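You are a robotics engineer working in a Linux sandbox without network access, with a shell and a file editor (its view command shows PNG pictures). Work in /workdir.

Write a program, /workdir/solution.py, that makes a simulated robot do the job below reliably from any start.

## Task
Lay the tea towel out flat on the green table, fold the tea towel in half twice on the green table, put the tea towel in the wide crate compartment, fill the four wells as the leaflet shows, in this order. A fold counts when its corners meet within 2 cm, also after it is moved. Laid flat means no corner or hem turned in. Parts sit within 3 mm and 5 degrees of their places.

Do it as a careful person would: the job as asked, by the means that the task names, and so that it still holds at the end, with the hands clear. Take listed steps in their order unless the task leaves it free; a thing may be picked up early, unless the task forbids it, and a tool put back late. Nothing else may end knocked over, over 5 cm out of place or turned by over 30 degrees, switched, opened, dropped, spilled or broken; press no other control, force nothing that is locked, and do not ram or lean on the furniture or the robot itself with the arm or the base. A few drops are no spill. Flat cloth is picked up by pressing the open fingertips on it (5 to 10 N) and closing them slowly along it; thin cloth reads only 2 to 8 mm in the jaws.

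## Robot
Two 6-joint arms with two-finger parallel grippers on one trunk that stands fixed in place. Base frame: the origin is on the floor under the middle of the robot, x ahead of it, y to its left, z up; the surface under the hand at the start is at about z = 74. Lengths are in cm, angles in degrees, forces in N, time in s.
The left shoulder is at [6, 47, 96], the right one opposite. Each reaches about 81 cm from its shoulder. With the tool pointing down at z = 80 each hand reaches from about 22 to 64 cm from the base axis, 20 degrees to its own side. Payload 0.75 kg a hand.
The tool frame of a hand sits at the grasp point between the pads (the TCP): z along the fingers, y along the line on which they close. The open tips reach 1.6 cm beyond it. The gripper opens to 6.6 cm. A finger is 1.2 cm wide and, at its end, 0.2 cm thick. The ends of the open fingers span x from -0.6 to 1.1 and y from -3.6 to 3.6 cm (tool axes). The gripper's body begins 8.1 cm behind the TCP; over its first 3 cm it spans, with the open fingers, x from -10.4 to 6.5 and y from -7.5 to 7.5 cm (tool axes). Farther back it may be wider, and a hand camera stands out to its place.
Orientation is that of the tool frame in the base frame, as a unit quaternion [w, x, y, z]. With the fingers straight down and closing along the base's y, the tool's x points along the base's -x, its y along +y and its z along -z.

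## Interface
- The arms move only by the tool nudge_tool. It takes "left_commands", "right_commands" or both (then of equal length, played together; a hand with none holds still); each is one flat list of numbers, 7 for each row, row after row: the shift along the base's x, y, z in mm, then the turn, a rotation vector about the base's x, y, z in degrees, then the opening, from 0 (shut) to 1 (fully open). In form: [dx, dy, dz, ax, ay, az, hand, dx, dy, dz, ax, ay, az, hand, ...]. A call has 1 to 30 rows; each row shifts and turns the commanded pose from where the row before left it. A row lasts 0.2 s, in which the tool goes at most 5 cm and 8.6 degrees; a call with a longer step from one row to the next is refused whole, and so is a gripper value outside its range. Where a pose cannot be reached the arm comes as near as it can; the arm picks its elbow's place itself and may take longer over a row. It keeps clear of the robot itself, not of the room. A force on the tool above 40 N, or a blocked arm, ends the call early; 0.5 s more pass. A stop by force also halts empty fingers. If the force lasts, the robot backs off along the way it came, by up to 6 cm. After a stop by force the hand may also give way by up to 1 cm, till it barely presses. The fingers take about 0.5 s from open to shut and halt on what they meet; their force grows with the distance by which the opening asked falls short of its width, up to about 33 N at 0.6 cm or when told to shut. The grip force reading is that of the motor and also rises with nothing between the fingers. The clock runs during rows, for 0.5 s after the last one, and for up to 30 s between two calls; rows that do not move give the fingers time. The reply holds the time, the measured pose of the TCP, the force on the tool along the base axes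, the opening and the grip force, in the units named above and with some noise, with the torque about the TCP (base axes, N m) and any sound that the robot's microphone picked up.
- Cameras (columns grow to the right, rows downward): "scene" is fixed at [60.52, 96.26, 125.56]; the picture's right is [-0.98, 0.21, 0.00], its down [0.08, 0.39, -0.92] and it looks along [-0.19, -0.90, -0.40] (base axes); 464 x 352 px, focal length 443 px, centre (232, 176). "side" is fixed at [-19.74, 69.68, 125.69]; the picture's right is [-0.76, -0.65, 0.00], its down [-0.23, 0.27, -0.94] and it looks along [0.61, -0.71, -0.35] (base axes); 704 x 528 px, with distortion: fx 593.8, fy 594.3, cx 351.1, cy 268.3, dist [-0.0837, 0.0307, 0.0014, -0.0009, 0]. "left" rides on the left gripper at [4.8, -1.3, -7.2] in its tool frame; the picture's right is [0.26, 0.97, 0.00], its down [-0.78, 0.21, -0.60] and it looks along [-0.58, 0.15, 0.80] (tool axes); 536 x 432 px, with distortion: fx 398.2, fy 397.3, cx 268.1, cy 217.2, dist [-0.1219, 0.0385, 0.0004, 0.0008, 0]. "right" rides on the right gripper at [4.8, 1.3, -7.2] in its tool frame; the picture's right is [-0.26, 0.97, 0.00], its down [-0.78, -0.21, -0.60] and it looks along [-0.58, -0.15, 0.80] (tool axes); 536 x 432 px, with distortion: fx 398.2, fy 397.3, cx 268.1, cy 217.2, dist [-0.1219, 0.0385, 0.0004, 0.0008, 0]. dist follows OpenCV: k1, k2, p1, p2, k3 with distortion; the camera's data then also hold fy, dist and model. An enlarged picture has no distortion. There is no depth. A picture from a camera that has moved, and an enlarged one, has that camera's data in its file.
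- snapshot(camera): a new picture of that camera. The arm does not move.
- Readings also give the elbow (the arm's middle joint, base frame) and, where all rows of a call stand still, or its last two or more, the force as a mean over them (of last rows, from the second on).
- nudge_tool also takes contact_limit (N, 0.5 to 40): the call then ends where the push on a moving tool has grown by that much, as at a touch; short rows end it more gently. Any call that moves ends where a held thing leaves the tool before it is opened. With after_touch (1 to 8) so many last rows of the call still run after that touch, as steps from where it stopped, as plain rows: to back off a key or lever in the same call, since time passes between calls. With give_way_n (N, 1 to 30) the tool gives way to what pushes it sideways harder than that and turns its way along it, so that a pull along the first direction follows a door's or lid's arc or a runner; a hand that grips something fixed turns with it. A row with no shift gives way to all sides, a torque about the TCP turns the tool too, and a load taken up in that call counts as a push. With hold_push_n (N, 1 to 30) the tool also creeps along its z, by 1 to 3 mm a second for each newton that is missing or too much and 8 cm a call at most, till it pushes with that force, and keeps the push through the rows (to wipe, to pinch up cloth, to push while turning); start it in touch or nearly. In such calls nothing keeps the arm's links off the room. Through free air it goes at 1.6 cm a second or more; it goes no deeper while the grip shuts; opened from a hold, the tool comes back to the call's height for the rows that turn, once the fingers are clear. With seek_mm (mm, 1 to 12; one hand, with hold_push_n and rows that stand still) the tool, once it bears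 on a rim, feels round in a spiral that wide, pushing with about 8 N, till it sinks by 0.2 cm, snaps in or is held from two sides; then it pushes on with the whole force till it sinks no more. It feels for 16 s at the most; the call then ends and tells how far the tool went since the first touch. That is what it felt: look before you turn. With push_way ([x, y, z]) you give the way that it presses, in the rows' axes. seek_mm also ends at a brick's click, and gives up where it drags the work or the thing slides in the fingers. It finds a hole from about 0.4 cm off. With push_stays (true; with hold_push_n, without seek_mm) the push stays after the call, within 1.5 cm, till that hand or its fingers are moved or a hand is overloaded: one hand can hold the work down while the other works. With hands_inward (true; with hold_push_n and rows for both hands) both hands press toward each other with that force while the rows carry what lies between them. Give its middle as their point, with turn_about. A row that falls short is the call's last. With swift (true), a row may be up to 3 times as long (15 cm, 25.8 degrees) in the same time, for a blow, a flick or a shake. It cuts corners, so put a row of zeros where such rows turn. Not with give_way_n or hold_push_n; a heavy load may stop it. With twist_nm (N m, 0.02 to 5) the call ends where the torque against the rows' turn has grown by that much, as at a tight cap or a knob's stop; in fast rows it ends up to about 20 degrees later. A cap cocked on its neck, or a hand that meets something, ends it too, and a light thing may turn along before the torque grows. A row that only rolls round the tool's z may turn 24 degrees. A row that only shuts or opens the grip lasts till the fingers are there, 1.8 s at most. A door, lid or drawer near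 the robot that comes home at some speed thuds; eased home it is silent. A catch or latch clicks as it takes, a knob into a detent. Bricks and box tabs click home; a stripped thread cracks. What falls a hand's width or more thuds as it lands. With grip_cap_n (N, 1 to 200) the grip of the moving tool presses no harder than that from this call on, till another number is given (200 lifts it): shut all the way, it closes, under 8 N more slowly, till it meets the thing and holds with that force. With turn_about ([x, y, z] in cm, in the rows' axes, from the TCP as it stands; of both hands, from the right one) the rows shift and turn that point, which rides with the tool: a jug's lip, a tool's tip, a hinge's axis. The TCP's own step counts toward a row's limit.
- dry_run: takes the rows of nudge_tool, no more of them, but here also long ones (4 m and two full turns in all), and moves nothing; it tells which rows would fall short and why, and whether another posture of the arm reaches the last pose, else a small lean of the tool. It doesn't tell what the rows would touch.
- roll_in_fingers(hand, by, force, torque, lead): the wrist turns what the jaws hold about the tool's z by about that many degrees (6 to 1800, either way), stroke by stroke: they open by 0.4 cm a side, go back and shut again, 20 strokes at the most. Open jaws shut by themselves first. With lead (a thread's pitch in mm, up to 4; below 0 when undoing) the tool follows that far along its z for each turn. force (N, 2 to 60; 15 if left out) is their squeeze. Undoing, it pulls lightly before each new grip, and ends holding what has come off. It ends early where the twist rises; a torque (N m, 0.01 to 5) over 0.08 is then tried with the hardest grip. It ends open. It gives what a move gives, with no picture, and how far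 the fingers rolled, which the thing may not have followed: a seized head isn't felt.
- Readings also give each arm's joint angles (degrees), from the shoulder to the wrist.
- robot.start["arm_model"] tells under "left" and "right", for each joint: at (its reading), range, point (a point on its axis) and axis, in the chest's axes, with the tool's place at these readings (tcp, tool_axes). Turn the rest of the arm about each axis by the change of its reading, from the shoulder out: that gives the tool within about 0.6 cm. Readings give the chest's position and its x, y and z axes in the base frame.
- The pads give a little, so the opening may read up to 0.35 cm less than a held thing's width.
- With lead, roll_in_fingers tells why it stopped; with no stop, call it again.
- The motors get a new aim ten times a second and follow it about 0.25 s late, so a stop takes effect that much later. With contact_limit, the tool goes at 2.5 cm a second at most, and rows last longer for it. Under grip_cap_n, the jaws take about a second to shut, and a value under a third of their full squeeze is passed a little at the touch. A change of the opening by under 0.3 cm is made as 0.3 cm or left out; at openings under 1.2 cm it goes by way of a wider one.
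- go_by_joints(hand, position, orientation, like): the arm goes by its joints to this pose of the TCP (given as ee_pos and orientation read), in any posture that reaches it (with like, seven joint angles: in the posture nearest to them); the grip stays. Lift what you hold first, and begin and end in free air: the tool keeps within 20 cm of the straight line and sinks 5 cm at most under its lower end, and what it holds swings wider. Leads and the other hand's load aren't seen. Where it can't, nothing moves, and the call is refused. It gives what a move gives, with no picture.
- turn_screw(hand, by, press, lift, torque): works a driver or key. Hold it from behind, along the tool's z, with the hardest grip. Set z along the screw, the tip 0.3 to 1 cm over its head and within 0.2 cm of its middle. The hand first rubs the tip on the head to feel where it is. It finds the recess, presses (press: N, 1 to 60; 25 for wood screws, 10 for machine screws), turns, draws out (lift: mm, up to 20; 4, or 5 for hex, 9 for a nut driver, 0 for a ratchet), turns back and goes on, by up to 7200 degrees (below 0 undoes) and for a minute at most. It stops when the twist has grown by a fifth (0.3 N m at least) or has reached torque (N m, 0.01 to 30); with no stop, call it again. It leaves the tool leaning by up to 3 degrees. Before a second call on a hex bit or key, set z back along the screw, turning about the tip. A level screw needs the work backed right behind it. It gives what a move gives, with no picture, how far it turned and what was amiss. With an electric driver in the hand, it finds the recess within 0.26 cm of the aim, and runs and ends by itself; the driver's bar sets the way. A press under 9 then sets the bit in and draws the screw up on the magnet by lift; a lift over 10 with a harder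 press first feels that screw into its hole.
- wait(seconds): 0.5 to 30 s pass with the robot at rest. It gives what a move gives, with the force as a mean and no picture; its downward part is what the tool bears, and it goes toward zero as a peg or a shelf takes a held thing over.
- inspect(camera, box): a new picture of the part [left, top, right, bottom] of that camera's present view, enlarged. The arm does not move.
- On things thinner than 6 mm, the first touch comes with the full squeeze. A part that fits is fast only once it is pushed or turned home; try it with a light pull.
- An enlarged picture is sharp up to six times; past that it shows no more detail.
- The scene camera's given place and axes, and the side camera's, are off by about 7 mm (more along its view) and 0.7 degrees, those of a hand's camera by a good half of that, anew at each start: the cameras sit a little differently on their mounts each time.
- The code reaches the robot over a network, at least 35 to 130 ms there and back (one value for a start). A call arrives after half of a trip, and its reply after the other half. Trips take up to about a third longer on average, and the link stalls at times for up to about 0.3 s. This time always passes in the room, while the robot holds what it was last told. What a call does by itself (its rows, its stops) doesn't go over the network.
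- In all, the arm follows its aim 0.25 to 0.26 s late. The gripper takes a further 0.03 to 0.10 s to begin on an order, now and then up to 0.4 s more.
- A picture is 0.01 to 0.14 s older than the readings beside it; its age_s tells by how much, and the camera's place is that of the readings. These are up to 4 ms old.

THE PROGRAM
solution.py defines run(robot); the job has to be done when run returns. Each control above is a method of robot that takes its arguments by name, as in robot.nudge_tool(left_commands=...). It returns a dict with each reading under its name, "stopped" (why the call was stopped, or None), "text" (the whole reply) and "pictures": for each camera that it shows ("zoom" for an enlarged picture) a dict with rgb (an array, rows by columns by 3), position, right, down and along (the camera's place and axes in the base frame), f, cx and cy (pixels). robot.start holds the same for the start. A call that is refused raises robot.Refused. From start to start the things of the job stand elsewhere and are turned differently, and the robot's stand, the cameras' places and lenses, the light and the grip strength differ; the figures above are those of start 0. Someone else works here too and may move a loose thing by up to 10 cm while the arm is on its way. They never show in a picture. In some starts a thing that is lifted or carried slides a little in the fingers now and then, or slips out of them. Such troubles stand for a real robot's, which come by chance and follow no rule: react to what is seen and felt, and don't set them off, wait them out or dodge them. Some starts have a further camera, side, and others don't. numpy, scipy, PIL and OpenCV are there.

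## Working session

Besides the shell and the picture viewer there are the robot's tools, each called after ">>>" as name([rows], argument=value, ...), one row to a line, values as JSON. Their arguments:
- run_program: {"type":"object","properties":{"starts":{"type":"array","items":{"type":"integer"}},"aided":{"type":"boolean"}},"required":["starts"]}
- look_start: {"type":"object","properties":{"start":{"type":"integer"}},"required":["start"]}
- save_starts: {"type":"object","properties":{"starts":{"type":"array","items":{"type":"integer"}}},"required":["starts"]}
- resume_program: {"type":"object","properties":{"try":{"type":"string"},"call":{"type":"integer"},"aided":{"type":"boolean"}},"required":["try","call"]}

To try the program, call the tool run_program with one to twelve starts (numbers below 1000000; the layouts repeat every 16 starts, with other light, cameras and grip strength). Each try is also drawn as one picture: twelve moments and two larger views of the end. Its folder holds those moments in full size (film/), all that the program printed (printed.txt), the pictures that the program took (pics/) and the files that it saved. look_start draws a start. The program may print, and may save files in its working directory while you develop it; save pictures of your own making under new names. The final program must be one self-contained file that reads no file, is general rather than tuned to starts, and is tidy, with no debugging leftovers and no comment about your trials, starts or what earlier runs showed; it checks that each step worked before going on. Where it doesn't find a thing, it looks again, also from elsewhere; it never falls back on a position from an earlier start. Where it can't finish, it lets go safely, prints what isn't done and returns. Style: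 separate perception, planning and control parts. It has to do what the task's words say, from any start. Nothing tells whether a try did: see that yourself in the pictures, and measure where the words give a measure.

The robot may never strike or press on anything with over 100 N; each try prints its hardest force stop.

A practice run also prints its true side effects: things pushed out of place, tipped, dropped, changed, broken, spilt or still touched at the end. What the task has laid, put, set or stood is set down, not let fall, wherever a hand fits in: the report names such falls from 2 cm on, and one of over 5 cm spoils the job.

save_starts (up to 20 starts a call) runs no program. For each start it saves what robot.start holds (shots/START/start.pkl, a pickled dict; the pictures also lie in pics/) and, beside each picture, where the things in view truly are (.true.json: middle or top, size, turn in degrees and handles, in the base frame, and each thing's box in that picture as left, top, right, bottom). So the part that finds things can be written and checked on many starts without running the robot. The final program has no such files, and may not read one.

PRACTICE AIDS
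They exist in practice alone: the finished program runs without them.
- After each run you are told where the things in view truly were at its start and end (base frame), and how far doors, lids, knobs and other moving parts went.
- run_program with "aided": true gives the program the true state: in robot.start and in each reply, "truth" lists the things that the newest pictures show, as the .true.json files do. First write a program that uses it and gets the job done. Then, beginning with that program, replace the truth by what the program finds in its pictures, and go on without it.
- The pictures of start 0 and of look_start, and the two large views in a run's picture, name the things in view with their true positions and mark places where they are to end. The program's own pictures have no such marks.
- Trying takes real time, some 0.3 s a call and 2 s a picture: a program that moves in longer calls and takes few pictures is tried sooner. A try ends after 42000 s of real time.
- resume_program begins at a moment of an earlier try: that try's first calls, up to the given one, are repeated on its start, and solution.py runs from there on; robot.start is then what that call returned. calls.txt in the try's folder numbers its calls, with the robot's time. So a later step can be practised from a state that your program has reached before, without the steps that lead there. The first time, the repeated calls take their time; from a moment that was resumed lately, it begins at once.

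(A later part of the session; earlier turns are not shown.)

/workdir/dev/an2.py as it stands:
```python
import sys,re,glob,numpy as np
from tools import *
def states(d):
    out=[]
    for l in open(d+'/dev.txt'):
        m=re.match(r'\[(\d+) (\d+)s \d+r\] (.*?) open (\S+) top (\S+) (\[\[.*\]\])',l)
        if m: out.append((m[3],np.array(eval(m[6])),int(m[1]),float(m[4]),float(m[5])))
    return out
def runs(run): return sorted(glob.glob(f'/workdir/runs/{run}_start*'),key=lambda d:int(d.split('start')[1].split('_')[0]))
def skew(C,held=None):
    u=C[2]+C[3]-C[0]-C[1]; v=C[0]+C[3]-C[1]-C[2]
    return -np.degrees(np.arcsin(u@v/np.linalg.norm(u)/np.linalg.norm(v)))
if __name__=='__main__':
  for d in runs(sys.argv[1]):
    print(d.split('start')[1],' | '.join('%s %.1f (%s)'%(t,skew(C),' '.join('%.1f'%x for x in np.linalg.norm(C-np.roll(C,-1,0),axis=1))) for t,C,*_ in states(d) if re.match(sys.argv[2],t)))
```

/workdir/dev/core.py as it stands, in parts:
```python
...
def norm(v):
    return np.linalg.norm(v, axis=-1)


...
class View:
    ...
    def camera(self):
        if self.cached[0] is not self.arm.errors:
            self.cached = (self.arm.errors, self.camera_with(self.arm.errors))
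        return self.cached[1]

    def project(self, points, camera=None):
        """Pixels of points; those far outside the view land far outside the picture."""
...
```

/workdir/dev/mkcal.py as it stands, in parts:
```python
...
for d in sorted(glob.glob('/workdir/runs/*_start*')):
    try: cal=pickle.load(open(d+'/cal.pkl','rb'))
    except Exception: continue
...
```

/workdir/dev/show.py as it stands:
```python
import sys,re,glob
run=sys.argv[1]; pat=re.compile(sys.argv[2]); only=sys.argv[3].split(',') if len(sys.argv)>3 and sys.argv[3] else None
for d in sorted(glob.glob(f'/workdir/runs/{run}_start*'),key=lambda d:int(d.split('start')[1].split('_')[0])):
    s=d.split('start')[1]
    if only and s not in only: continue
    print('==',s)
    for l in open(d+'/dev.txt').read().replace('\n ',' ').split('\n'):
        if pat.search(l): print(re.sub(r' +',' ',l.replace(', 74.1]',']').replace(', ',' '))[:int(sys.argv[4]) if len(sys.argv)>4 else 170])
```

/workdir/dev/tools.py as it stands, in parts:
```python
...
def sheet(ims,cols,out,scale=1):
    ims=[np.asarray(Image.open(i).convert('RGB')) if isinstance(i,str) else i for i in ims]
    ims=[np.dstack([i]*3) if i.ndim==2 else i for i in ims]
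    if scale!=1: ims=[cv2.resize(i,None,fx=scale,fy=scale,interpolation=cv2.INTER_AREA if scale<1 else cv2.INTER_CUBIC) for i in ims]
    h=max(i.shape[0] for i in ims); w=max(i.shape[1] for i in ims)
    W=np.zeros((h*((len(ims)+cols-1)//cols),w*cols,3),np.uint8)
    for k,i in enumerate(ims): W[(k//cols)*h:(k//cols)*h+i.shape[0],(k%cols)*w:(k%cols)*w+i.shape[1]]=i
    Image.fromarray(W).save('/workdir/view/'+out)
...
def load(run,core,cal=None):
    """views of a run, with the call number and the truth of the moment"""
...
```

>>> run_program(starts=[3,5,19,21,35,37,51,53,67,69,83,85], aided=true)

```text
start 3: the program ran to its end; ended at 267 s after 172 calls; force stops 0; side effects: none; picture: runs/015_start3/film.png
truly, at the start (base frame, cm): tea towel middle [43.0, 4.9, 75.8], its own corners [[34.0, 12.2, 74.1], [42.1, 11.3, 74.1], [55.5, 14.3, 74.1], [46.7, -12.0, 74.1]], 29% lying open; green table top [55.0, -4.0, 74.0], turned 90.0 degrees; wide crate compartment top [42.0, -30.5, 74.5], turned -90.0 degrees; candle tin middle [43.8, 35.1, 76.8], turned 0.0 degrees; wax melt bar middle [58.6, 25.3, 77.7], turned -157.0 degrees; blue matchbox middle [29.1, 26.2, 76.8], turned 148.0 degrees; small oil bottle middle [48.1, 42.6, 77.8], turned -111.0 degrees; gift crate middle [42.0, -34.0, 75.8], turned -90.0 degrees
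truly, at the end (base frame, cm): tea towel middle [40.2, -23.5, 75.7], its own corners [[41.2, -4.3, 74.2], [40.3, -6.6, 74.3], [34.0, -23.2, 74.6], [33.8, -24.4, 74.6]], 34% lying open; green table top [55.0, -4.0, 74.0], turned 90.0 degrees; wide crate compartment top [42.0, -30.5, 74.5], turned -90.0 degrees; candle tin middle [59.5, 49.7, 76.8], turned 21.0 degrees; wax melt bar middle [67.5, 33.7, 77.7], turned 168.0 degrees; blue matchbox middle [67.6, 41.8, 76.8], turned 175.0 degrees; small oil bottle middle [67.0, 49.6, 77.8], turned -102.0 degrees; gift crate middle [42.0, -34.0, 75.8], turned -90.0 degrees; leaflet middle [74.0, -25.0, 87.3], turned -84.0 degrees

start 5: the program ran to its end; ended at 261 s after 168 calls; force stops 0; side effects: none; picture: runs/015_start5/film.png
truly, at the start (base frame, cm): tea towel middle [46.6, 11.8, 75.9], its own corners [[38.0, 18.8, 74.1], [46.6, 19.0, 74.1], [59.8, 20.1, 76.7], [50.5, -5.8, 74.1]], 28% lying open; green table top [54.9, -4.0, 74.0], turned 90.0 degrees; wide crate compartment top [42.0, -30.5, 74.5], turned -90.0 degrees; candle tin middle [59.0, 48.4, 76.8], turned -82.0 degrees; wax melt bar middle [28.0, 35.3, 77.7], turned -161.0 degrees; blue matchbox middle [40.6, 21.9, 76.8], turned -156.0 degrees; small oil bottle middle [34.4, 40.6, 77.8], turned -174.0 degrees
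truly, at the end (base frame, cm): tea towel middle [40.7, -31.9, 75.3], its own corners [[52.0, -35.8, 74.7], [52.7, -35.4, 74.9], [52.5, -36.0, 74.7], [52.9, -37.1, 74.6]], 24% lying open; green table top [54.9, -4.0, 74.0], turned 90.0 degrees; wide crate compartment top [42.0, -30.5, 74.5], turned -90.0 degrees; candle tin middle [59.0, 48.4, 76.8], turned -82.0 degrees; wax melt bar middle [67.2, 42.2, 77.7], turned 174.0 degrees; blue matchbox middle [67.1, 34.2, 76.8], turned 166.0 degrees; small oil bottle middle [68.1, 50.6, 77.8], turned -158.0 degrees; gift crate middle [42.0, -34.0, 75.8], turned -90.0 degrees; leaflet middle [73.3, -38.4, 87.3], turned -97.0 degrees

start 19: the program ran to its end; ended at 140 s after 71 calls; force stops 0; side effects: none; picture: runs/015_start19/film.png
truly, at the start (base frame, cm): tea towel middle [43.0, 4.9, 75.8], its own corners [[34.0, 12.1, 74.1], [42.1, 11.3, 74.1], [55.5, 14.3, 74.1], [46.7, -12.0, 74.1]], 29% lying open; green table top [54.9, -4.0, 74.0], turned 90.0 degrees; wide crate compartment top [42.0, -30.5, 74.5], turned -90.0 degrees; candle tin middle [43.8, 35.1, 76.8], turned 0.0 degrees; wax melt bar middle [58.6, 25.2, 77.7], turned -157.0 degrees; blue matchbox middle [29.1, 26.2, 76.8], turned 148.0 degrees; small oil bottle middle [48.1, 42.6, 77.8], turned -111.0 degrees; gift crate middle [42.0, -34.0, 75.8], turned -90.0 degrees
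truly, at the end (base frame, cm): tea towel middle [42.3, 11.1, 74.3], its own corners [[56.2, -12.0, 74.1], [27.2, -2.9, 74.1], [27.5, 27.0, 74.8], [57.1, 32.9, 74.1]], 85% lying open; green table top [54.9, -4.0, 74.0], turned 90.0 degrees; wide crate compartment top [42.0, -30.5, 74.5], turned -90.0 degrees; candle tin middle [59.2, 49.9, 76.8], turned 21.0 degrees; wax melt bar middle [67.9, 33.8, 77.7], turned 168.0 degrees; blue matchbox middle [67.5, 41.9, 76.8], turned 175.0 degrees; small oil bottle middle [67.0, 49.6, 77.8], turned -102.0 degrees
.py", line 629, in travel
    stages = plan_travel(self.arms, self.goal, ends, self.blocks)
  File "solution.py", line 458, in plan_travel
    raise Failure("there is no free way for the hands")
<run_path>.Failure: there is no free way for the hands

start 21: the program ran to its end; ended at 241 s after 158 calls; force stops 0; side effects: none; picture: runs/015_start21/film.png
truly, at the start (base frame, cm): tea towel middle [46.6, 11.8, 75.9], its own corners [[38.0, 18.8, 74.1], [46.6, 19.0, 74.1], [59.8, 20.1, 76.7], [50.5, -5.8, 74.1]], 28% lying open; green table top [54.9, -4.0, 74.0], turned 90.0 degrees; wide crate compartment top [42.0, -30.5, 74.5], turned -90.0 degrees; candle tin middle [59.0, 48.4, 76.8], turned -82.0 degrees; wax melt bar middle [28.0, 35.3, 77.7], turned -161.0 degrees; blue matchbox middle [40.6, 21.9, 76.8], turned -156.0 degrees; small oil bottle middle [34.4, 40.6, 77.8], turned -174.0 degrees; gift crate middle [42.0, -34.0, 75.8], turned -90.0 degrees
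truly, at the end (base frame, cm): tea towel middle [40.2, -29.3, 75.3], its own corners [[28.9, -20.4, 74.7], [29.0, -23.5, 74.8], [32.7, -20.5, 75.9], [40.1, -21.7, 76.6]], 25% lying open; green table top [54.9, -4.0, 74.0], turned 90.0 degrees; wide crate compartment top [42.0, -30.5, 74.5], turned -90.0 degrees; candle tin middle [59.0, 48.4, 76.8], turned -82.0 degrees; wax melt bar middle [67.3, 42.5, 77.7], turned 177.0 degrees; blue matchbox middle [67.0, 34.3, 76.8], turned 168.0 degrees; small oil bottle middle [68.4, 50.4, 77.8], turned -166.0 degrees; gift crate middle [42.0, -34.0, 75.8], turned -90.0 degrees; leaflet middle [73.3, -38.4, 87.3], turned -97.0 degrees

start 35: the program ran to its end; ended at 277 s after 188 calls; force stops 0; side effects: none; picture: runs/015_start35/film.png
truly, at the start (base frame, cm): tea towel middle [43.0, 4.9, 75.8], its own corners [[34.0, 12.1, 74.1], [42.1, 11.3, 74.1], [55.5, 14.3, 74.1], [46.7, -12.0, 74.1]], 29% lying open; green table top [54.9, -4.0, 74.0], turned 90.0 degrees; wide crate compartment top [42.0, -30.5, 74.5], turned -90.0 degrees; candle tin middle [43.8, 35.1, 76.8], turned 0.0 degrees; wax melt bar middle [58.6, 25.2, 77.7], turned -157.0 degrees; blue matchbox middle [29.1, 26.2, 76.8], turned 148.0 degrees; small oil bottle middle [48.1, 42.6, 77.8], turned -111.0 degrees; gift crate middle [42.0, -34.0, 75.8], turned -90.0 degrees
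truly, at the end (base frame, cm): tea towel middle [41.3, -33.9, 75.3], its own corners [[52.0, -38.6, 74.6], [51.5, -37.7, 74.8], [49.6, -37.8, 75.9], [44.3, -34.7, 76.6]], 23% lying open; green table top [54.9, -4.0, 74.0], turned 90.0 degrees; wide crate compartment top [42.0, -30.5, 74.5], turned -90.0 degrees; candle tin middle [59.1, 49.7, 76.8], turned 21.0 degrees; wax melt bar middle [67.2, 33.9, 77.7], turned 168.0 degrees; blue matchbox middle [67.3, 41.8, 76.8], turned 175.0 degrees; small oil bottle middle [67.2, 49.5, 77.8], turned -101.0 degrees; gift crate middle [42.0, -34.0, 75.8], turned -90.0 degrees; leaflet middle [74.0, -25.1, 87.3], turned -84.0 degrees

start 37: the program ran to its end; ended at 269 s after 173 calls; force stops 0; side effects: none; picture: runs/015_start37/film.png
truly, at the start (base frame, cm): tea towel middle [46.5, 11.8, 75.9], its own corners [[38.0, 18.8, 74.1], [46.6, 19.0, 74.1], [59.7, 20.2, 76.7], [50.5, -5.7, 74.1]], 28% lying open; green table top [55.0, -4.0, 74.0], turned 90.0 degrees; wide crate compartment top [42.0, -30.5, 74.5], turned -90.0 degrees; candle tin middle [59.0, 48.4, 76.8], turned -82.0 degrees; wax melt bar middle [28.0, 35.3, 77.7], turned -161.0 degrees; blue matchbox middle [40.5, 21.9, 76.8], turned -156.0 degrees; small oil bottle middle [34.4, 40.6, 77.8], turned -174.0 degrees
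truly, at the end (base frame, cm): tea towel middle [47.2, -27.1, 76.6], its own corners [[58.6, -27.7, 74.9], [53.4, -27.4, 76.3], [44.3, -34.5, 74.8], [49.0, -34.8, 75.5]], 21% lying open; green table top [55.0, -4.0, 74.0], turned 90.0 degrees; wide crate compartment top [42.0, -30.5, 74.5], turned -90.0 degrees; candle tin middle [59.0, 48.4, 76.8], turned -82.0 degrees; wax melt bar middle [67.0, 42.5, 77.7], turned 176.0 degrees; blue matchbox middle [67.0, 34.4, 76.8], turned 169.0 degrees; small oil bottle middle [68.0, 50.5, 77.8], turned -156.0 degrees; gift crate middle [42.0, -34.0, 75.8], turned -90.0 degrees; leaflet middle [73.3, -38.4, 87.3], turned -97.0 degrees

start 51: the program ran to its end; ended at 245 s after 167 calls; force stops 0; side effects: none; picture: runs/015_start51/film.png
truly, at the start (base frame, cm): tea towel middle [43.0, 4.9, 75.8], its own corners [[34.0, 12.1, 74.1], [42.1, 11.3, 74.1], [55.5, 14.3, 74.1], [46.7, -12.0, 74.1]], 29% lying open; green table top [54.9, -4.0, 74.0], turned 90.0 degrees; wide crate compartment top [42.0, -30.5, 74.5], turned -90.0 degrees; candle tin middle [43.8, 35.1, 76.8], turned 0.0 degrees; wax melt bar middle [58.6, 25.2, 77.7], turned -157.0 degrees; blue matchbox middle [29.1, 26.2, 76.8], turned 148.0 degrees; small oil bottle middle [48.1, 42.6, 77.8], turned -111.0 degrees; gift crate middle [42.0, -34.0, 75.8], turned -90.0 degrees
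truly, at the end (base frame, cm): tea towel middle [38.7, -26.8, 75.9], its own corners [[37.3, -28.5, 74.6], [37.8, -32.5, 74.6], [31.2, -36.0, 74.6], [30.8, -35.9, 74.8]], 23% lying open; green table top [54.9, -4.0, 74.0], turned 90.0 degrees; wide crate compartment top [42.0, -30.5, 74.5], turned -90.0 degrees; candle tin middle [59.2, 49.4, 76.8], turned 20.0 degrees; wax melt bar middle [67.3, 33.8, 77.7], turned 168.0 degrees; blue matchbox middle [67.4, 41.4, 76.8], turned 175.0 degrees; small oil bottle middle [48.6, 42.5, 77.8], turned -110.0 degrees; gift crate middle [42.0, -34.0, 75.8], turned -90.0 degrees; leaflet middle [74.0, -25.1, 87.3], turned -84.0 degrees

start 53: the program ran to its end; ended at 103 s after 51 calls; force stops 0; side effects: none; picture: runs/015_start53/film.png
truly, at the start (base frame, cm): tea towel middle [46.6, 11.8, 75.9], its own corners [[38.0, 18.8, 74.1], [46.6, 19.0, 74.1], [59.8, 20.1, 76.7], [50.5, -5.8, 74.1]], 28% lying open; green table top [54.9, -4.0, 74.0], turned 90.0 degrees; wide crate compartment top [42.0, -30.5, 74.5], turned -90.0 degrees; candle tin middle [59.0, 48.4, 76.8], turned -82.0 degrees; wax melt bar middle [28.0, 35.3, 77.7], turned -161.0 degrees; blue matchbox middle [40.6, 21.9, 76.8], turned -156.0 degrees; small oil bottle middle [34.4, 40.6, 77.8], turned -174.0 degrees
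truly, at the end (base frame, cm): tea towel middle [42.2, 8.9, 74.1], its own corners [[56.5, -14.6, 74.1], [25.5, -11.8, 74.1], [27.4, 31.4, 74.3], [55.0, 30.0, 74.1]], 97% lying open; green table top [54.9, -4.0, 74.0], turned 90.0 degrees; wide crate compartment top [42.0, -30.5, 74.5], turned -90.0 degrees; candle tin middle [59.0, 48.4, 76.8], turned -82.0 degrees; wax melt bar middle [67.4, 42.3, 77.7], turned 174.0 degrees; blue matchbox middle [66.8, 34.4, 76.8], turned 168.0 degrees; small oil bottle middle [68.1, 50.4, 77.8], turned -157.0 degrees
^^^^^^^^^^^^^^^^^^^^^^^^^^^
  File "solution.py", line 803, in hem_pinch
    if not opts: raise Failure('no hem pinch %s %s'%(h,spot))
                 ^^^^^^^^^^^^^^^^^^^^^^^^^^^^^^^^^^^^^^^^^^^^
<run_path>.Failure: no hem pinch right [29.23 -4.46]

start 67: the program ran to its end; ended at 100 s after 49 calls; force stops 0; side effects: gs towel is still touched; picture: runs/015_start67/film.png
truly, at the start (base frame, cm): tea towel middle [43.0, 4.9, 75.8], its own corners [[34.0, 12.1, 74.1], [42.1, 11.3, 74.1], [55.5, 14.3, 74.1], [46.7, -12.0, 74.1]], 29% lying open; green table top [54.9, -4.0, 74.0], turned 90.0 degrees; wide crate compartment top [42.0, -30.5, 74.5], turned -90.0 degrees; candle tin middle [43.8, 35.1, 76.8], turned 0.0 degrees; wax melt bar middle [58.6, 25.2, 77.7], turned -157.0 degrees; blue matchbox middle [29.1, 26.2, 76.8], turned 148.0 degrees; small oil bottle middle [48.1, 42.6, 77.8], turned -111.0 degrees
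truly, at the end (base frame, cm): tea towel middle [34.2, 5.2, 77.2], its own corners [[55.5, -4.9, 74.1], [25.9, -13.9, 74.1], [32.0, 17.7, 96.2], [37.8, 7.5, 74.4]], 47% lying open; green table top [54.9, -4.0, 74.0], turned 90.0 degrees; wide crate compartment top [42.0, -30.5, 74.5], turned -90.0 degrees; candle tin middle [59.1, 49.7, 76.8], turned 21.0 degrees; wax melt bar middle [67.2, 33.8, 77.7], turned 169.0 degrees; blue matchbox middle [67.6, 41.6, 76.8], turned 175.0 degrees; small oil bottle middle [67.0, 49.8, 77.8], turned -102.0 degrees; gift crate middle [42.0, -34.0, 75.8], turned -90.0 degrees
^^^^^^^^^^^^^^^^^^^^^^^^^^^
  File "solution.py", line 803, in hem_pinch
    if not opts: raise Failure('no hem pinch %s %s'%(h,spot))
                 ^^^^^^^^^^^^^^^^^^^^^^^^^^^^^^^^^^^^^^^^^^^^
<run_path>.Failure: no hem pinch right [27.7  -8.13]

start 69: the program ran to its end; ended at 201 s after 124 calls; force stops 0; side effects: none; picture: runs/015_start69/film.png
truly, at the start (base frame, cm): tea towel middle [46.6, 11.8, 75.9], its own corners [[38.0, 18.8, 74.1], [46.6, 19.0, 74.1], [59.8, 20.1, 76.7], [50.5, -5.8, 74.1]], 28% lying open; green table top [54.9, -4.0, 74.0], turned 90.0 degrees; wide crate compartment top [42.0, -30.5, 74.5], turned -90.0 degrees; candle tin middle [59.0, 48.4, 76.8], turned -82.0 degrees; wax melt bar middle [28.0, 35.3, 77.7], turned -161.0 degrees; blue matchbox middle [40.6, 21.9, 76.8], turned -156.0 degrees; small oil bottle middle [34.4, 40.6, 77.8], turned -174.0 degrees; gift crate middle [42.0, -34.0, 75.8], turned -90.0 degrees
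truly, at the end (base frame, cm): tea towel middle [36.7, 32.1, 74.2], its own corners [[30.0, 9.0, 74.1], [28.9, 9.9, 74.1], [29.0, 54.4, 74.3], [28.9, 54.5, 74.1]], 51% lying open; green table top [54.9, -4.0, 74.0], turned 90.0 degrees; wide crate compartment top [42.0, -30.5, 74.5], turned -90.0 degrees; candle tin middle [59.0, 48.4, 76.8], turned -82.0 degrees; wax melt bar middle [67.3, 42.3, 77.7], turned 174.0 degrees; blue matchbox middle [67.0, 34.3, 76.8], turned 168.0 degrees; small oil bottle middle [68.0, 50.4, 77.8], turned -156.0 degrees; gift crate middle [42.0, -34.0, 75.8], turned -90.0 degrees; leaflet middle [73.3, -38.4, 87.3], turned -97.0 degrees
a2); robot.say('FOLD2 CALL',robot.n); transfer(g,kind,u)
  File "solution.py", line 865, in fold2E
    if not g.holds_cloth(h): raise Failure('no edge grip')
                             ^^^^^^^^^^^^^^^^^^^^^^^^^^^^^
<run_path>.Failure: no edge grip

start 83: the program ran to its end; ended at 176 s after 103 calls; force stops 0; side effects: none; picture: runs/015_start83/film.png
truly, at the start (base frame, cm): tea towel middle [43.0, 4.9, 75.8], its own corners [[34.0, 12.2, 74.1], [42.1, 11.3, 74.1], [55.5, 14.3, 74.1], [46.7, -12.0, 74.1]], 29% lying open; green table top [55.0, -4.0, 74.0], turned 90.0 degrees; wide crate compartment top [42.0, -30.5, 74.5], turned -90.0 degrees; candle tin middle [43.8, 35.1, 76.8], turned 0.0 degrees; wax melt bar middle [58.6, 25.3, 77.7], turned -157.0 degrees; blue matchbox middle [29.1, 26.2, 76.8], turned 148.0 degrees; small oil bottle middle [48.1, 42.6, 77.8], turned -111.0 degrees; gift crate middle [42.0, -34.0, 75.8], turned -90.0 degrees
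truly, at the end (base frame, cm): tea towel middle [43.3, 10.3, 75.0], its own corners [[38.1, -5.3, 74.6], [45.3, -3.5, 74.3], [35.9, 28.0, 74.3], [33.3, 28.1, 75.7]], 40% lying open; green table top [55.0, -4.0, 74.0], turned 90.0 degrees; wide crate compartment top [42.0, -30.5, 74.5], turned -90.0 degrees; candle tin middle [59.2, 49.5, 76.8], turned 21.0 degrees; wax melt bar middle [67.6, 33.8, 77.7], turned 167.0 degrees; blue matchbox middle [67.4, 41.7, 76.8], turned 175.0 degrees; small oil bottle middle [66.8, 49.6, 77.8], turned -102.0 degrees; gift crate middle [42.0, -34.0, 75.8], turned -90.0 degrees; leaflet middle [74.0, -25.0, 87.3], turned -84.0 degrees
.py", line 629, in travel
    stages = plan_travel(self.arms, self.goal, ends, self.blocks)
  File "solution.py", line 458, in plan_travel
    raise Failure("there is no free way for the hands")
<run_path>.Failure: there is no free way for the hands

start 85: the program ran to its end; ended at 101 s after 51 calls; force stops 0; side effects: none; picture: runs/015_start85/film.png
truly, at the start (base frame, cm): tea towel middle [46.6, 11.8, 75.9], its own corners [[38.0, 18.8, 74.1], [46.6, 19.0, 74.1], [59.8, 20.1, 76.7], [50.5, -5.8, 74.1]], 28% lying open; green table top [54.9, -4.0, 74.0], turned 90.0 degrees; wide crate compartment top [42.0, -30.5, 74.5], turned -90.0 degrees; candle tin middle [59.0, 48.4, 76.8], turned -82.0 degrees; wax melt bar middle [28.0, 35.3, 77.7], turned -161.0 degrees; blue matchbox middle [40.6, 21.9, 76.8], turned -156.0 degrees; small oil bottle middle [34.4, 40.6, 77.8], turned -174.0 degrees; gift crate middle [42.0, -34.0, 75.8], turned -90.0 degrees
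truly, at the end (base frame, cm): tea towel middle [42.1, 9.2, 74.1], its own corners [[56.7, -14.2, 74.1], [25.4, -11.6, 74.1], [27.0, 32.0, 74.3], [58.4, 31.2, 74.1]], 98% lying open; green table top [54.9, -4.0, 74.0], turned 90.0 degrees; wide crate compartment top [42.0, -30.5, 74.5], turned -90.0 degrees; candle tin middle [59.0, 48.4, 76.8], turned -82.0 degrees; wax melt bar middle [68.1, 42.6, 77.7], turned 163.0 degrees; blue matchbox middle [67.1, 34.5, 76.8], turned 168.0 degrees; small oil bottle middle [66.2, 48.2, 75.6], turned -49.0 degrees
^^^^^^^^^^^^^^^^^^^^^^^^^^^
  File "solution.py", line 803, in hem_pinch
    if not opts: raise Failure('no hem pinch %s %s'%(h,spot))
                 ^^^^^^^^^^^^^^^^^^^^^^^^^^^^^^^^^^^^^^^^^^^^
<run_path>.Failure: no hem pinch right [29.07 -4.23]
```

```bash
cd /workdir/dev; python3 show.py 015 'variant|GAP|lay[23] |skid|edge grip|inner|TRY' '' 175 | sed 's/array//g; s/[0-9]*r\]/]/; s/open //'
```

```text
== 3
[25 54s ] variant {'s': 5.0 'apex': 0.95 'side': 7.4 'kind': 'T3' 'tilt': 40 'a2': 17}
[33 66s ] TRY 0 {'left': (0.16 4.8 3 1.0) 'right': (0.2 4.8 3 1.0)}
[46 95s ] TRY 0 {'right': (0.22 4.8 0 1.0)}
[56 112s ] lay2 0.95 top 75.9 [[56.2 -15.0] [27.4 -8.1 74.8] [28.1 30.5] [59.2 30.7]]
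[62 128s ] TRY 0 {'left': (0.22 4.8 0 1.0) 'right': (0.28 4.8 0 1.0)}
[72 144s ] lay3 0.92 top 76.0 [[55.1 -13.6] [26.9 -5.6 74.2] [27.3 33.3] [51.9 27.6]]
[78 155s ] TRY 0 {'left': (0.2 4.8 0 1.0) 'right': (0.2 4.8 0 1.0)}
[104 178s ] GAP1 [-1.6 -2.2] [2. 2.2]
[109 193s ] skid 0 -0.19 [-1.48 28.63 -0.03] [-1.76 28.85] [-4.4 -2.6 6.2]
[115 198s ] inner 4.265017587024538 [37.54 55.9 ]
[121 210s ] edge grip l tip [37.6 55.89 74.53] err [ 0.06 -0.01 0.23] op 0.24
[140 224s ] GAP2 [[-1.9 -2.25] [ 0.2 -0.05] [ 1.2 1.85] [ 0.5 0.45]] 5.14
[146 239s ] skid 3 0.04 [ 2.56 -28.75 -0.17] [ 2.75 -28.82] [-4.6 7.3 3.5]
[151 244s ] GAPs [[-2.23 1.47] [-0.13 -0.62] [ 1.77 -1.22] [ 0.57 0.38]] 4.83
[156 254s ] TRY 0 {'right': (0.22 5.3 0 1.0)}
[168 265s ] GAP3 [[ 3.88 10.32] [ 2.97 8.02] [-3.33 -8.58] [-3.53 -9.78]] 21.42
== 5
[19 45s ] variant {'s': 5.0 'apex': 1.05 'side': 7.4 'kind': 'T1' 'tilt': 40 'a2': 17}
[27 58s ] TRY 0 {'left': (0.15 4.8 3 1.0) 'right': (0.22 4.8 21 1.0)}
[39 85s ] TRY 0 {'right': (0.2 4.8 0 1.0)}
[49 102s ] lay2 0.97 top 76.2 [[52.3 -12.0] [27.3 -12.4] [27.8 32.3] [59.4 32.2]]
[56 114s ] TRY 0 {'left': (0.18 4.8 0 1.0) 'right': (1.03 4.8 0 1.0)}
[66 130s ] lay3 0.91 top 75.6 [[54.0 -11.9] [26.5 -10.5] [27.2 33.6] [52.4 33.7]]
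[72 142s ] TRY 0 {'left': (0.2 4.8 0 1.0) 'right': (0.26 4.8 0 1.0)}
[98 165s ] GAP1 [ 1.2 -0.7] [1.1 1.3]
[103 179s ] skid 0 -0.1 [ 0.83 25.16 -0.08] [ 0.96 25.57] [-5.5 -3.2 5. ]
[109 184s ] inner 2.473264081658037 [36.68 55.9 ]
[116 197s ] edge grip l tip [36.69 55.81 74.47] err [ 0.01 -0.09 0.17] op 0.26
[135 211s ] GAP2 [[-0.6 -0.82] [ 0.5 0.38] [ 0.8 0.47] [-0.7 -0.03]] 1.91
[141 224s ] skid 0 -0.12 [ 4.62 -22.48 -0.04] [ 4.59 -22.55] [-9.4 12.3 3.9]
[146 229s ] GAPs [[-0.62 -0.88] [ 0.57 0.32] [ 0.77 0.52] [-0.73 0.02]] 1.98
[151 239s ] TRY 0 {'right': (0.44 6.3 0 1.0)}
[164 257s ] GAP3 [[-0.52 0.27] [ 0.18 0.67] [-0.02 0.07] [ 0.38 -1.03]] 1.71
== 19
[25 56s ] variant {'s': 7.5 'apex': 0.95 'side': 7.4 'kind': 'T4' 'tilt': 40 'a2': 15}
[33 68s ] TRY 0 {'left': (0.15 4.8 3 1.0) 'right': (0.21 4.8 3 1.0)}
[46 97s ] TRY 0 {'right': (0.21 4.8 0 1.0)}
[56 113s ] lay2 0.98 top 75.6 [[58.0 -14.3] [26.8 -12.1] [28.0 30.6] [59.1 31.1]]
[61 124s ] TRY 0 {'left': (0.21 4.8 0 1.0) 'right': (0.21 4.8 0 1.0)}
[71 140s ] lay3 0.85 top 76.5 [[56.2 -12.0] [27.2 -2.9] [27.5 27.0 74.8] [57.1 32.9]]
[71 140s ] Traceback (most recent call last): File "solution.py" line 718 in run main(tap) ~~~~^^^^^ File "solution.py" line 899 in main flatten(g,S,s); robot.say('FLAT CA
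== 21
[19 46s ] variant {'s': 7.5 'apex': 1.05 'side': 5.0 'kind': 'T3' 'tilt': 40 'a2': 15}
[27 58s ] TRY 0 {'left': (0.14 4.8 3 1.0) 'right': (0.22 4.8 21 1.0)}
[40 87s ] TRY 0 {'right': (0.19 4.8 0 1.0)}
[50 104s ] lay2 0.99 top 74.8 [[57.2 -13.9] [26.0 -11.8] [28.4 33.2 74.4] [58.2 29.9]]
[56 116s ] TRY 0 {'left': (0.0 4.8 0 1.0) 'right': (0.2 4.8 0 1.0)}
[63 124s ] TRY 1 {'left': (0.2 5.2 0 1.0)}
[89 148s ] GAP1 [ 2.4 -3.8] [0.5 2.6]
[94 163s ] skid 0 -0.2 [-0.72 29.72 -0.04] [-0.78 30.01] [-5.2 -4.1 6.7]
[100 168s ] inner 6.549999999999038 [34.3 55.9]
[107 182s ] edge grip l tip [34.42 56.15 74.38] err [0.12 0.25 0.08] op 0.36
[126 197s ] GAP2 [[-0.15 -4.55] [ 0.35 -2.95] [ 2.05 2.15] [-2.25 5.35]] 10.12
[132 212s ] skid 3 -0.1 [ 3.87 -33.05 -0.2 ] [ 3.95 -33.15] [-9. 12.3 3.8]
[137 218s ] GAPs [[-4.47 0.25] [-3.07 -0.45] [ 2.13 -1.95] [ 5.43 2.15]] 10.08
[142 228s ] TRY 0 {'right': (0.36 5.3 0 1.0)}
[154 239s ] GAP3 [[-3.77 1.13] [-3.67 -1.97] [ 0.03 1.03] [ 7.43 -0.17]] 11.28
== 35
[25 54s ] variant {'s': 5.0 'apex': 0.95 'side': 5.0 'kind': 'T1' 'tilt': 40 'a2': 17}
[33 66s ] TRY 0 {'left': (0.0 4.8 3 1.0) 'right': (0.24 4.8 3 1.0)}
[42 76s ] TRY 1 {'left': (0.16 5.2 6 1.0)}
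[56 105s ] TRY 0 {'right': (0.16 4.8 0 1.0)}
[66 121s ] lay2 0.98 top 75.5 [[58.1 -13.2] [27.9 -9.2] [26.4 31.9 74.5] [57.7 32.4 74.3]]
[72 132s ] TRY 0 {'left': (0.24 4.8 0 1.0) 'right': (0.24 4.8 0 1.0)}
[82 148s ] lay3 0.97 top 76.1 [[56.0 -15.0] [27.3 -9.8] [26.6 29.7 74.8] [57.6 30.5 74.3]]
[89 159s ] TRY 0 {'left': (0.2 4.8 0 1.0) 'right': (0.16 4.8 0 1.0)}
[115 181s ] GAP1 [ 6.5 -1.6] [0.9 2.5]
[121 196s ] skid 0 -0.07 [-4.19 29.27 -0.14] [-3.93 29.33] [ 0.3 -1.5 -1.9]
[127 201s ] inner 3.1936300043991537 [34.67 55.9 ]
[134 214s ] edge grip l tip [34.75 56.18 74.28] err [ 0.08 0.28 -0.02] op 0.28
[153 227s ] GAP2 [[-2.18 -3.75] [-1.58 -1.25] [ 0.82 -0.15] [ 2.92 5.15]] 10.26
[159 240s ] skid 0 -0.1 [ 1.62 -25.5 -0.1 ] [ 1.63 -25.62] [-8.4 12.1 2.1]
[164 244s ] GAPs [[-2.62 -3.47] [-1.72 -1.08] [ 0.77 -0.17] [ 3.58 4.72]] 10.28
[171 256s ] TRY 0 {'right': (0.4 6.3 0 1.0)}
[184 273s ] GAP3 [[ 2.65 -1.4 ] [ 2.15 -0.5 ] [ 0.25 -0.6 ] [-5.05 2.5 ]] 8.63
== 37
[19 46s ] variant {'s': 5.0 'apex': 1.05 'side': 5.0 'kind': 'T4' 'tilt': 40 'a2': 17}
[27 58s ] TRY 0 {'left': (0.18 4.8 3 1.0) 'right': (0.24 4.8 21 1.0)}
[41 88s ] TRY 0 {'right': (0.18 4.8 0 1.0)}
[51 105s ] lay2 0.97 top 75.2 [[58.3 -11.4] [30.0 -6.7] [25.5 32.6] [56.8 33.6]]
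[57 117s ] TRY 0 {'left': (0.22 4.8 0 1.0) 'right': (0.21 4.8 0 1.0)}
[67 133s ] lay3 0.88 top 77.0 [[53.5 -10.2] [33.9 -9.1 74.7] [25.4 29.1] [52.7 23.4]]
[74 147s ] TRY 0 {'left': (0.24 4.8 0 1.0) 'right': (0.19 4.8 0 1.0)}
[100 170s ] GAP1 [ 2.5 -0.4] [4.3 7.7]
[106 186s ] skid 0 -0.11 [-4.62 35.68 -0.05] [-4.53 35.56] [ 5.3 -0.8 -3.1]
[112 191s ] inner 16.258574088614807 [33.21 55.9 ]
[119 204s ] edge grip l tip [33.38 56.09 74.32] err [0.17 0.19 0.02] op 0.36
[138 220s ] GAP2 [[-1.55 -9.6 ] [ 2.85 -1.9 ] [-0.55 7. ] [-0.75 4.5 ]] 16.63
[145 237s ] skid 3 0.02 [ 4.02 -41.71 -0.02] [ 3.67 -41.78] [-10.1 15.2 6.1]
[150 242s ] GAPs [[ 9.53 -2.95] [ 2.83 2.85] [-7.57 -0.35] [-4.77 0.45]] 17.3
[157 255s ] TRY 0 {'right': (0.28 6.3 0 1.0)}
[169 266s ] GAP3 [[ 7.27 3.4 ] [ 2.07 3.7 ] [-7.03 -3.4 ] [-2.33 -3.7 ]] 15.83
== 51
[25 55s ] variant {'s': 7.5 'apex': 0.95 'side': 7.4 'kind': 'T3' 'tilt': 25 'a2': 15}
[33 67s ] TRY 0 {'left': (0.0 4.8 3 1.0) 'right': (0.19 4.8 3 1.0)}
[42 78s ] TRY 1 {'left': (0.19 5.2 6 1.0)}
[54 106s ] TRY 0 {'right': (0.22 4.8 0 1.0)}
[64 122s ] lay2 0.99 top 75.6 [[57.9 -13.8] [26.6 -12.0] [27.6 31.7 75.3] [58.6 31.7]]
[71 134s ] TRY 0 {'left': (0.22 4.8 0 1.0) 'right': (0.22 4.8 0 1.0)}
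[97 156s ] GAP1 [ 0.3 -2.5] [1.5 2.4]
[102 170s ] skid 0 -0.27 [-1.68 25.48 0.1 ] [-2.02 25.65] [-1.5 -0.7 -2.1]
[108 175s ] inner 3.599999999999042 [37.35 55.9 ]
[115 187s ] edge grip l tip [37.34 55.7 74.58] err [-0.01 -0.2 0.28] op 0.22
[134 200s ] GAP2 [[-0.53 -1.6 ] [ 0.77 0.8 ] [ 0.07 0.4 ] [-0.33 0.4 ]] 2.73
[140 215s ] skid 3 -0.02 [ 3.66 -27.45 -0.21] [ 3.78 -27.4 ] [-9.2 13.7 2.7]
[145 220s ] GAPs [[-0.75 -1.53] [ 0.95 0.67] [ 0.15 0.37] [-0.35 0.47]] 2.78
[151 231s ] TRY 0 {'right': (0.38 5.3 12 1.0)}
[163 242s ] GAP3 [[ 3.02 4.73] [ 3.52 0.73] [-3.07 -2.77] [-3.47 -2.67]] 9.85
== 53
[19 45s ] variant {'s': 7.5 'apex': 1.05 'side': 7.4 'kind': 'T1' 'tilt': 25 'a2': 15}
[27 57s ] TRY 0 {'left': (0.18 4.8 3 1.0) 'right': (0.25 4.8 21 1.0)}
[41 87s ] TRY 0 {'right': (0.22 4.8 0 1.0)}
[51 103s ] lay2 0.97 top 76.1 [[56.5 -14.6] [25.5 -11.8] [27.4 31.4 74.3] [55.0 30.0]]
[51 103s ] Traceback (most recent call last): File "solution.py" line 718 in run main(tap) ~~~~^^^^^ File "solution.py" line 899 in main flatten(g,S,s); robot.say('FLAT CA
== 67
[25 58s ] variant {'s': 5.0 'apex': 0.95 'side': 7.4 'kind': 'T4' 'tilt': 25 'a2': 17}
[33 71s ] TRY 0 {'left': (0.0 4.8 3 1.0) 'right': (0.24 4.8 3 1.0)}
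[42 82s ] TRY 1 {'left': (0.19 5.2 3 1.0)}
== 69
[19 45s ] variant {'s': 5.0 'apex': 1.05 'side': 5.0 'kind': 'T3' 'tilt': 25 'a2': 17}
[27 58s ] TRY 0 {'left': (0.18 4.8 3 1.0) 'right': (0.22 4.8 21 1.0)}
[39 85s ] TRY 0 {'right': (0.18 4.8 0 1.0)}
[49 101s ] lay2 0.99 top 74.9 [[57.8 -13.9] [26.5 -10.9] [28.3 32.6 74.9] [59.6 31.5]]
[54 112s ] TRY 0 {'left': (0.0 4.8 0 1.0) 'right': (0.18 4.8 0 1.0)}
[61 120s ] TRY 1 {'left': (0.18 5.2 0 1.0)}
[71 136s ] lay3 0.92 top 77.3 [[58.9 -10.5] [27.4 -10.9] [27.2 33.7] [56.2 25.5 76.0]]
[77 147s ] TRY 0 {'left': (0.22 4.8 0 1.0) 'right': (0.14 4.8 0 1.0)}
[103 170s ] GAP1 [-0.2 -1. ] [-1.1 0.9]
[108 183s ] skid 0 -0.02 [ 1.88 23.41 -0.13] [ 2.1 23.77] [-5.2 -2.5 1.9]
[114 188s ] inner -1.3973116399051406 [33.93 55.9 ]
[121 200s ] edge grip l tip [33.89 55.8 74.27] err [-0.05 -0.1 -0.03] op 0.0
[124 200s ] Traceback (most recent call last): File "solution.py" line 718 in run main(tap) ~~~~^^^^^ File "solution.py" line 900 in main u=fold2E(g,side,3.6,tilt,a2); ro
<run_path>.Failure: no edge grip
== 83
[25 54s ] variant {'s': 7.5 'apex': 0.95 'side': 5.0 'kind': 'T1' 'tilt': 25 'a2': 15}
[33 66s ] TRY 0 {'left': (0.23 4.8 3 1.0) 'right': (0.23 4.8 3 1.0)}
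[46 95s ] TRY 0 {'right': (0.23 4.8 0 1.0)}
[56 112s ] lay2 0.98 top 75.6 [[57.7 -14.9] [26.6 -12.1] [28.1 30.6] [55.9 27.5 74.4]]
[63 124s ] TRY 0 {'left': (0.23 4.8 0 1.0) 'right': (0.23 4.8 0 1.0)}
[73 141s ] lay3 0.9 top 76.3 [[56.5 -12.7] [29.9 -5.9] [26.8 32.7] [56.5 29.8]]
[81 156s ] TRY 0 {'left': (0.23 4.8 0 1.0) 'right': (0.2 4.8 0 1.0)}
[103 175s ] Traceback (most recent call last): File "solution.py" line 718 in run main(tap) ~~~~^^^^^ File "solution.py" line 899 in main flatten(g,S,s); robot.say('FLAT 
== 85
[19 44s ] variant {'s': 7.5 'apex': 1.05 'side': 5.0 'kind': 'T4' 'tilt': 25 'a2': 15}
[27 56s ] TRY 0 {'left': (0.19 4.8 3 1.0) 'right': (0.24 4.8 21 1.0)}
[41 85s ] TRY 0 {'right': (0.22 4.8 0 1.0)}
[51 101s ] lay2 0.98 top 75.1 [[56.7 -14.2] [25.4 -11.6] [27.0 32.0 74.3] [58.4 31.2]]
[51 101s ] Traceback (most recent call last): File "solution.py" line 718 in run main(tap) ~~~~^^^^^ File "solution.py" line 899 in main flatten(g,S,s); robot.say('FLAT CA
```

```bash
cd /workdir/dev; cat > ov.py <<'E'
# usage: ov.py run tag-regex [starts] [x0,x1,y0,y1] [res] [cols]: top-down picture from the last two hand views before each matching state
import sys,re,os
from an2 import *
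import core
run=sys.argv[1]; only=sys.argv[3].split(',') if len(sys.argv)>3 and sys.argv[3] else None
x0,x1,y0,y1=map(float,(sys.argv[4] if len(sys.argv)>4 and sys.argv[4] else '21,63,-18,38').split(',')); res=float(sys.argv[5]) if len(sys.argv)>5 else .15
ims=[]
for d in runs(run):
    s=d.split('start')[1]
    if only and s not in only: continue
    f=f'/workdir/runs/012_start{s}/cal.pkl'; cal=pickle.load(open(f,'rb')) if os.path.exists(f) and not os.path.exists(d+'/cal.pkl') else None
    arms,V=load(os.path.basename(d),core,cal)
    for t,C,n,*_ in states(d):
        if not re.match(sys.argv[2],t): continue
        X,Y=np.meshgrid(np.arange(x1,x0,-res),np.arange(y1,y0,-res),indexing='ij'); G=np.dstack([X,Y,X*0+74.2]); acc=np.zeros(X.shape+(3,)); W=np.zeros(X.shape)
        for v in [v for v in V if n-3<=v.n<=n]:
            u=v.project(G).astype(np.float32); rm=lambda a:cv2.remap(a.astype(np.float32),u[...,0],u[...,1],cv2.INTER_LINEAR)
            ok=rm(~v.fingers)>.99; dd=G-v.camera.p; w=ok*(-dd[...,2]/np.linalg.norm(dd,axis=-1))**40+1e-18*ok; acc+=rm(v.rgb)*w[...,None]; W+=w
        im=(acc/np.maximum(W,1e-25)[...,None]).astype(np.uint8).copy()
        for i,c in enumerate(C): cv2.circle(im,(int((y1-c[1])/res),int((x1-c[0])/res)),3,[(0,255,255),(0,0,255),(255,0,255),(255,255,0)][i])
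        cv2.putText(im,f'{s} {t}',(4,16),0,.55,(255,255,0),2); ims.append(im)
sheet(ims,int(sys.argv[6]) if len(sys.argv)>6 else 5,'a.png')
E
python3 ov.py 015 'lay[23]'
```

```text
(no output)
```

View /workdir/view/a.png

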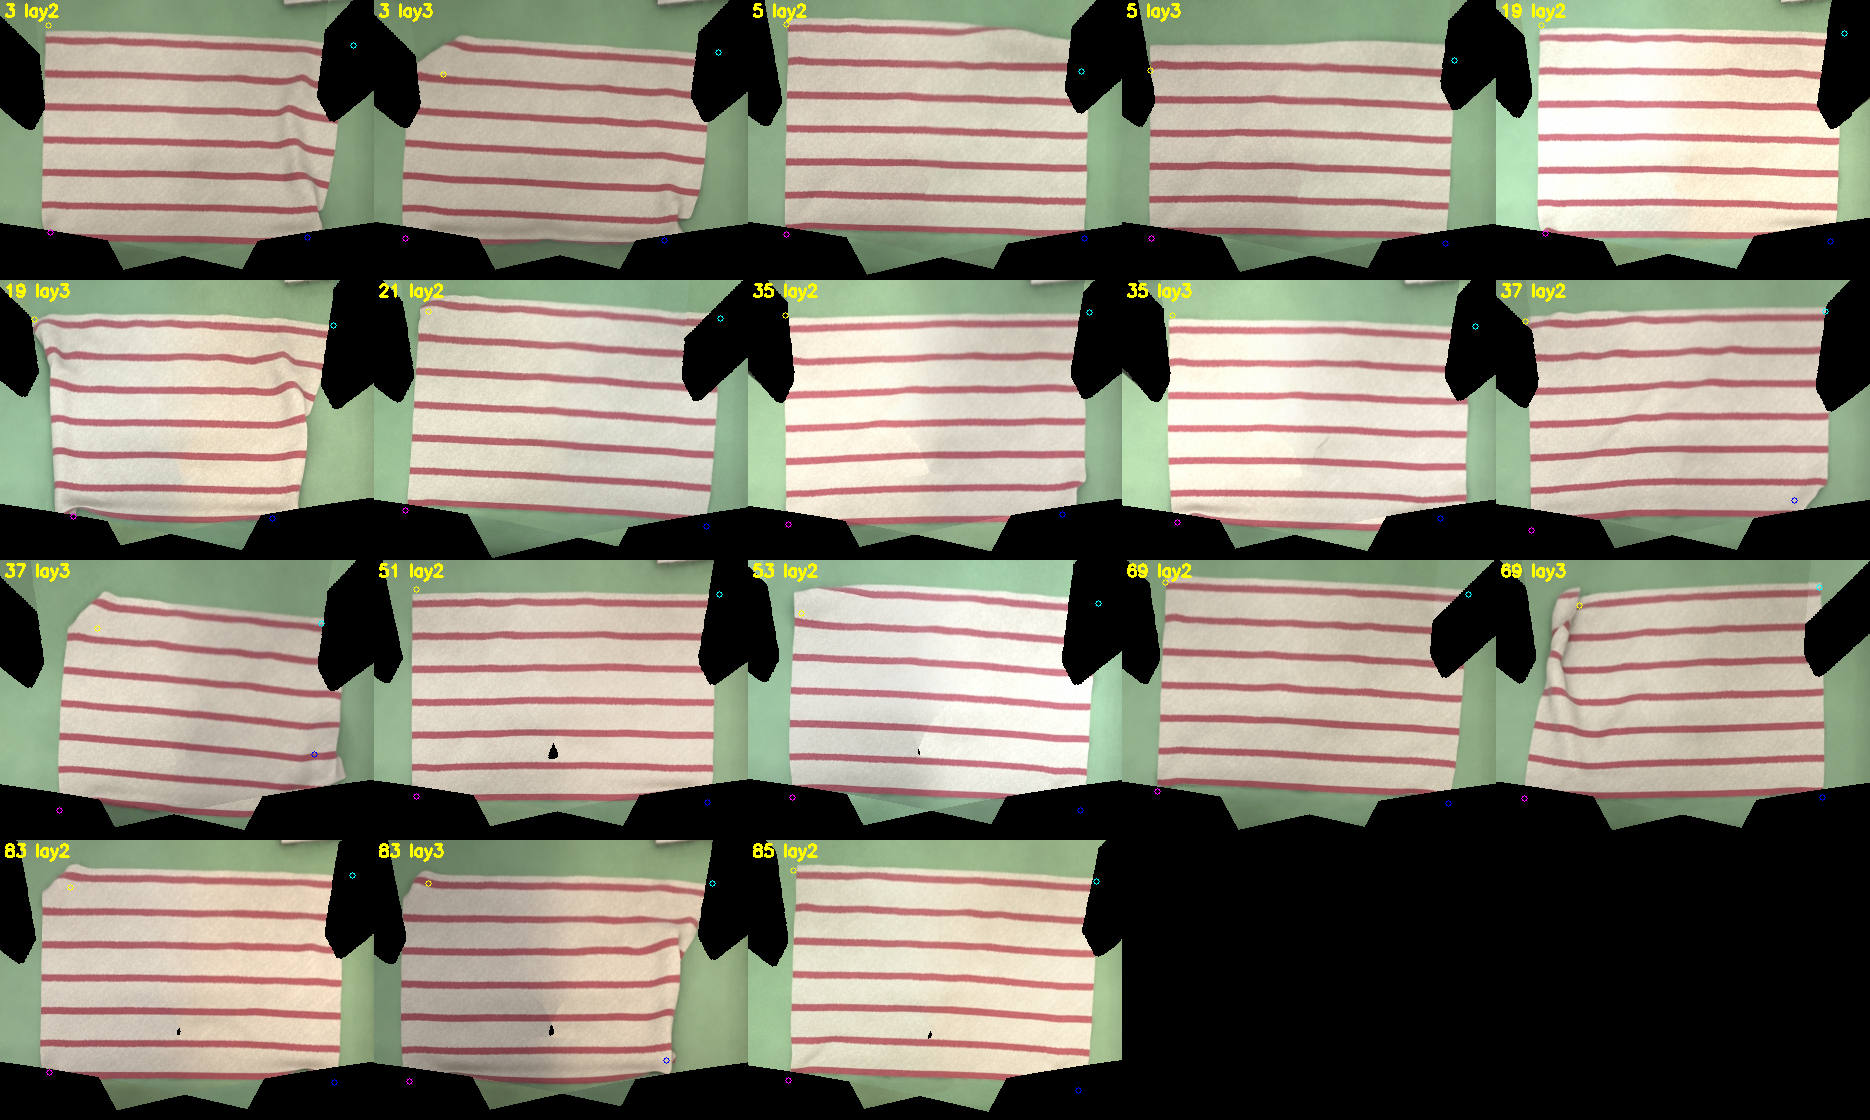

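```bash
cd /workdir/dev; python3 ov.py 015 'FOLD1' '' 26,52,-18,40 .1 3; cp ../view/a.png ../view/b.png;  python3 ov.py 014 'FOLD1' '' 26,52,-20,38 .1 3
```

```text
(no output)
```

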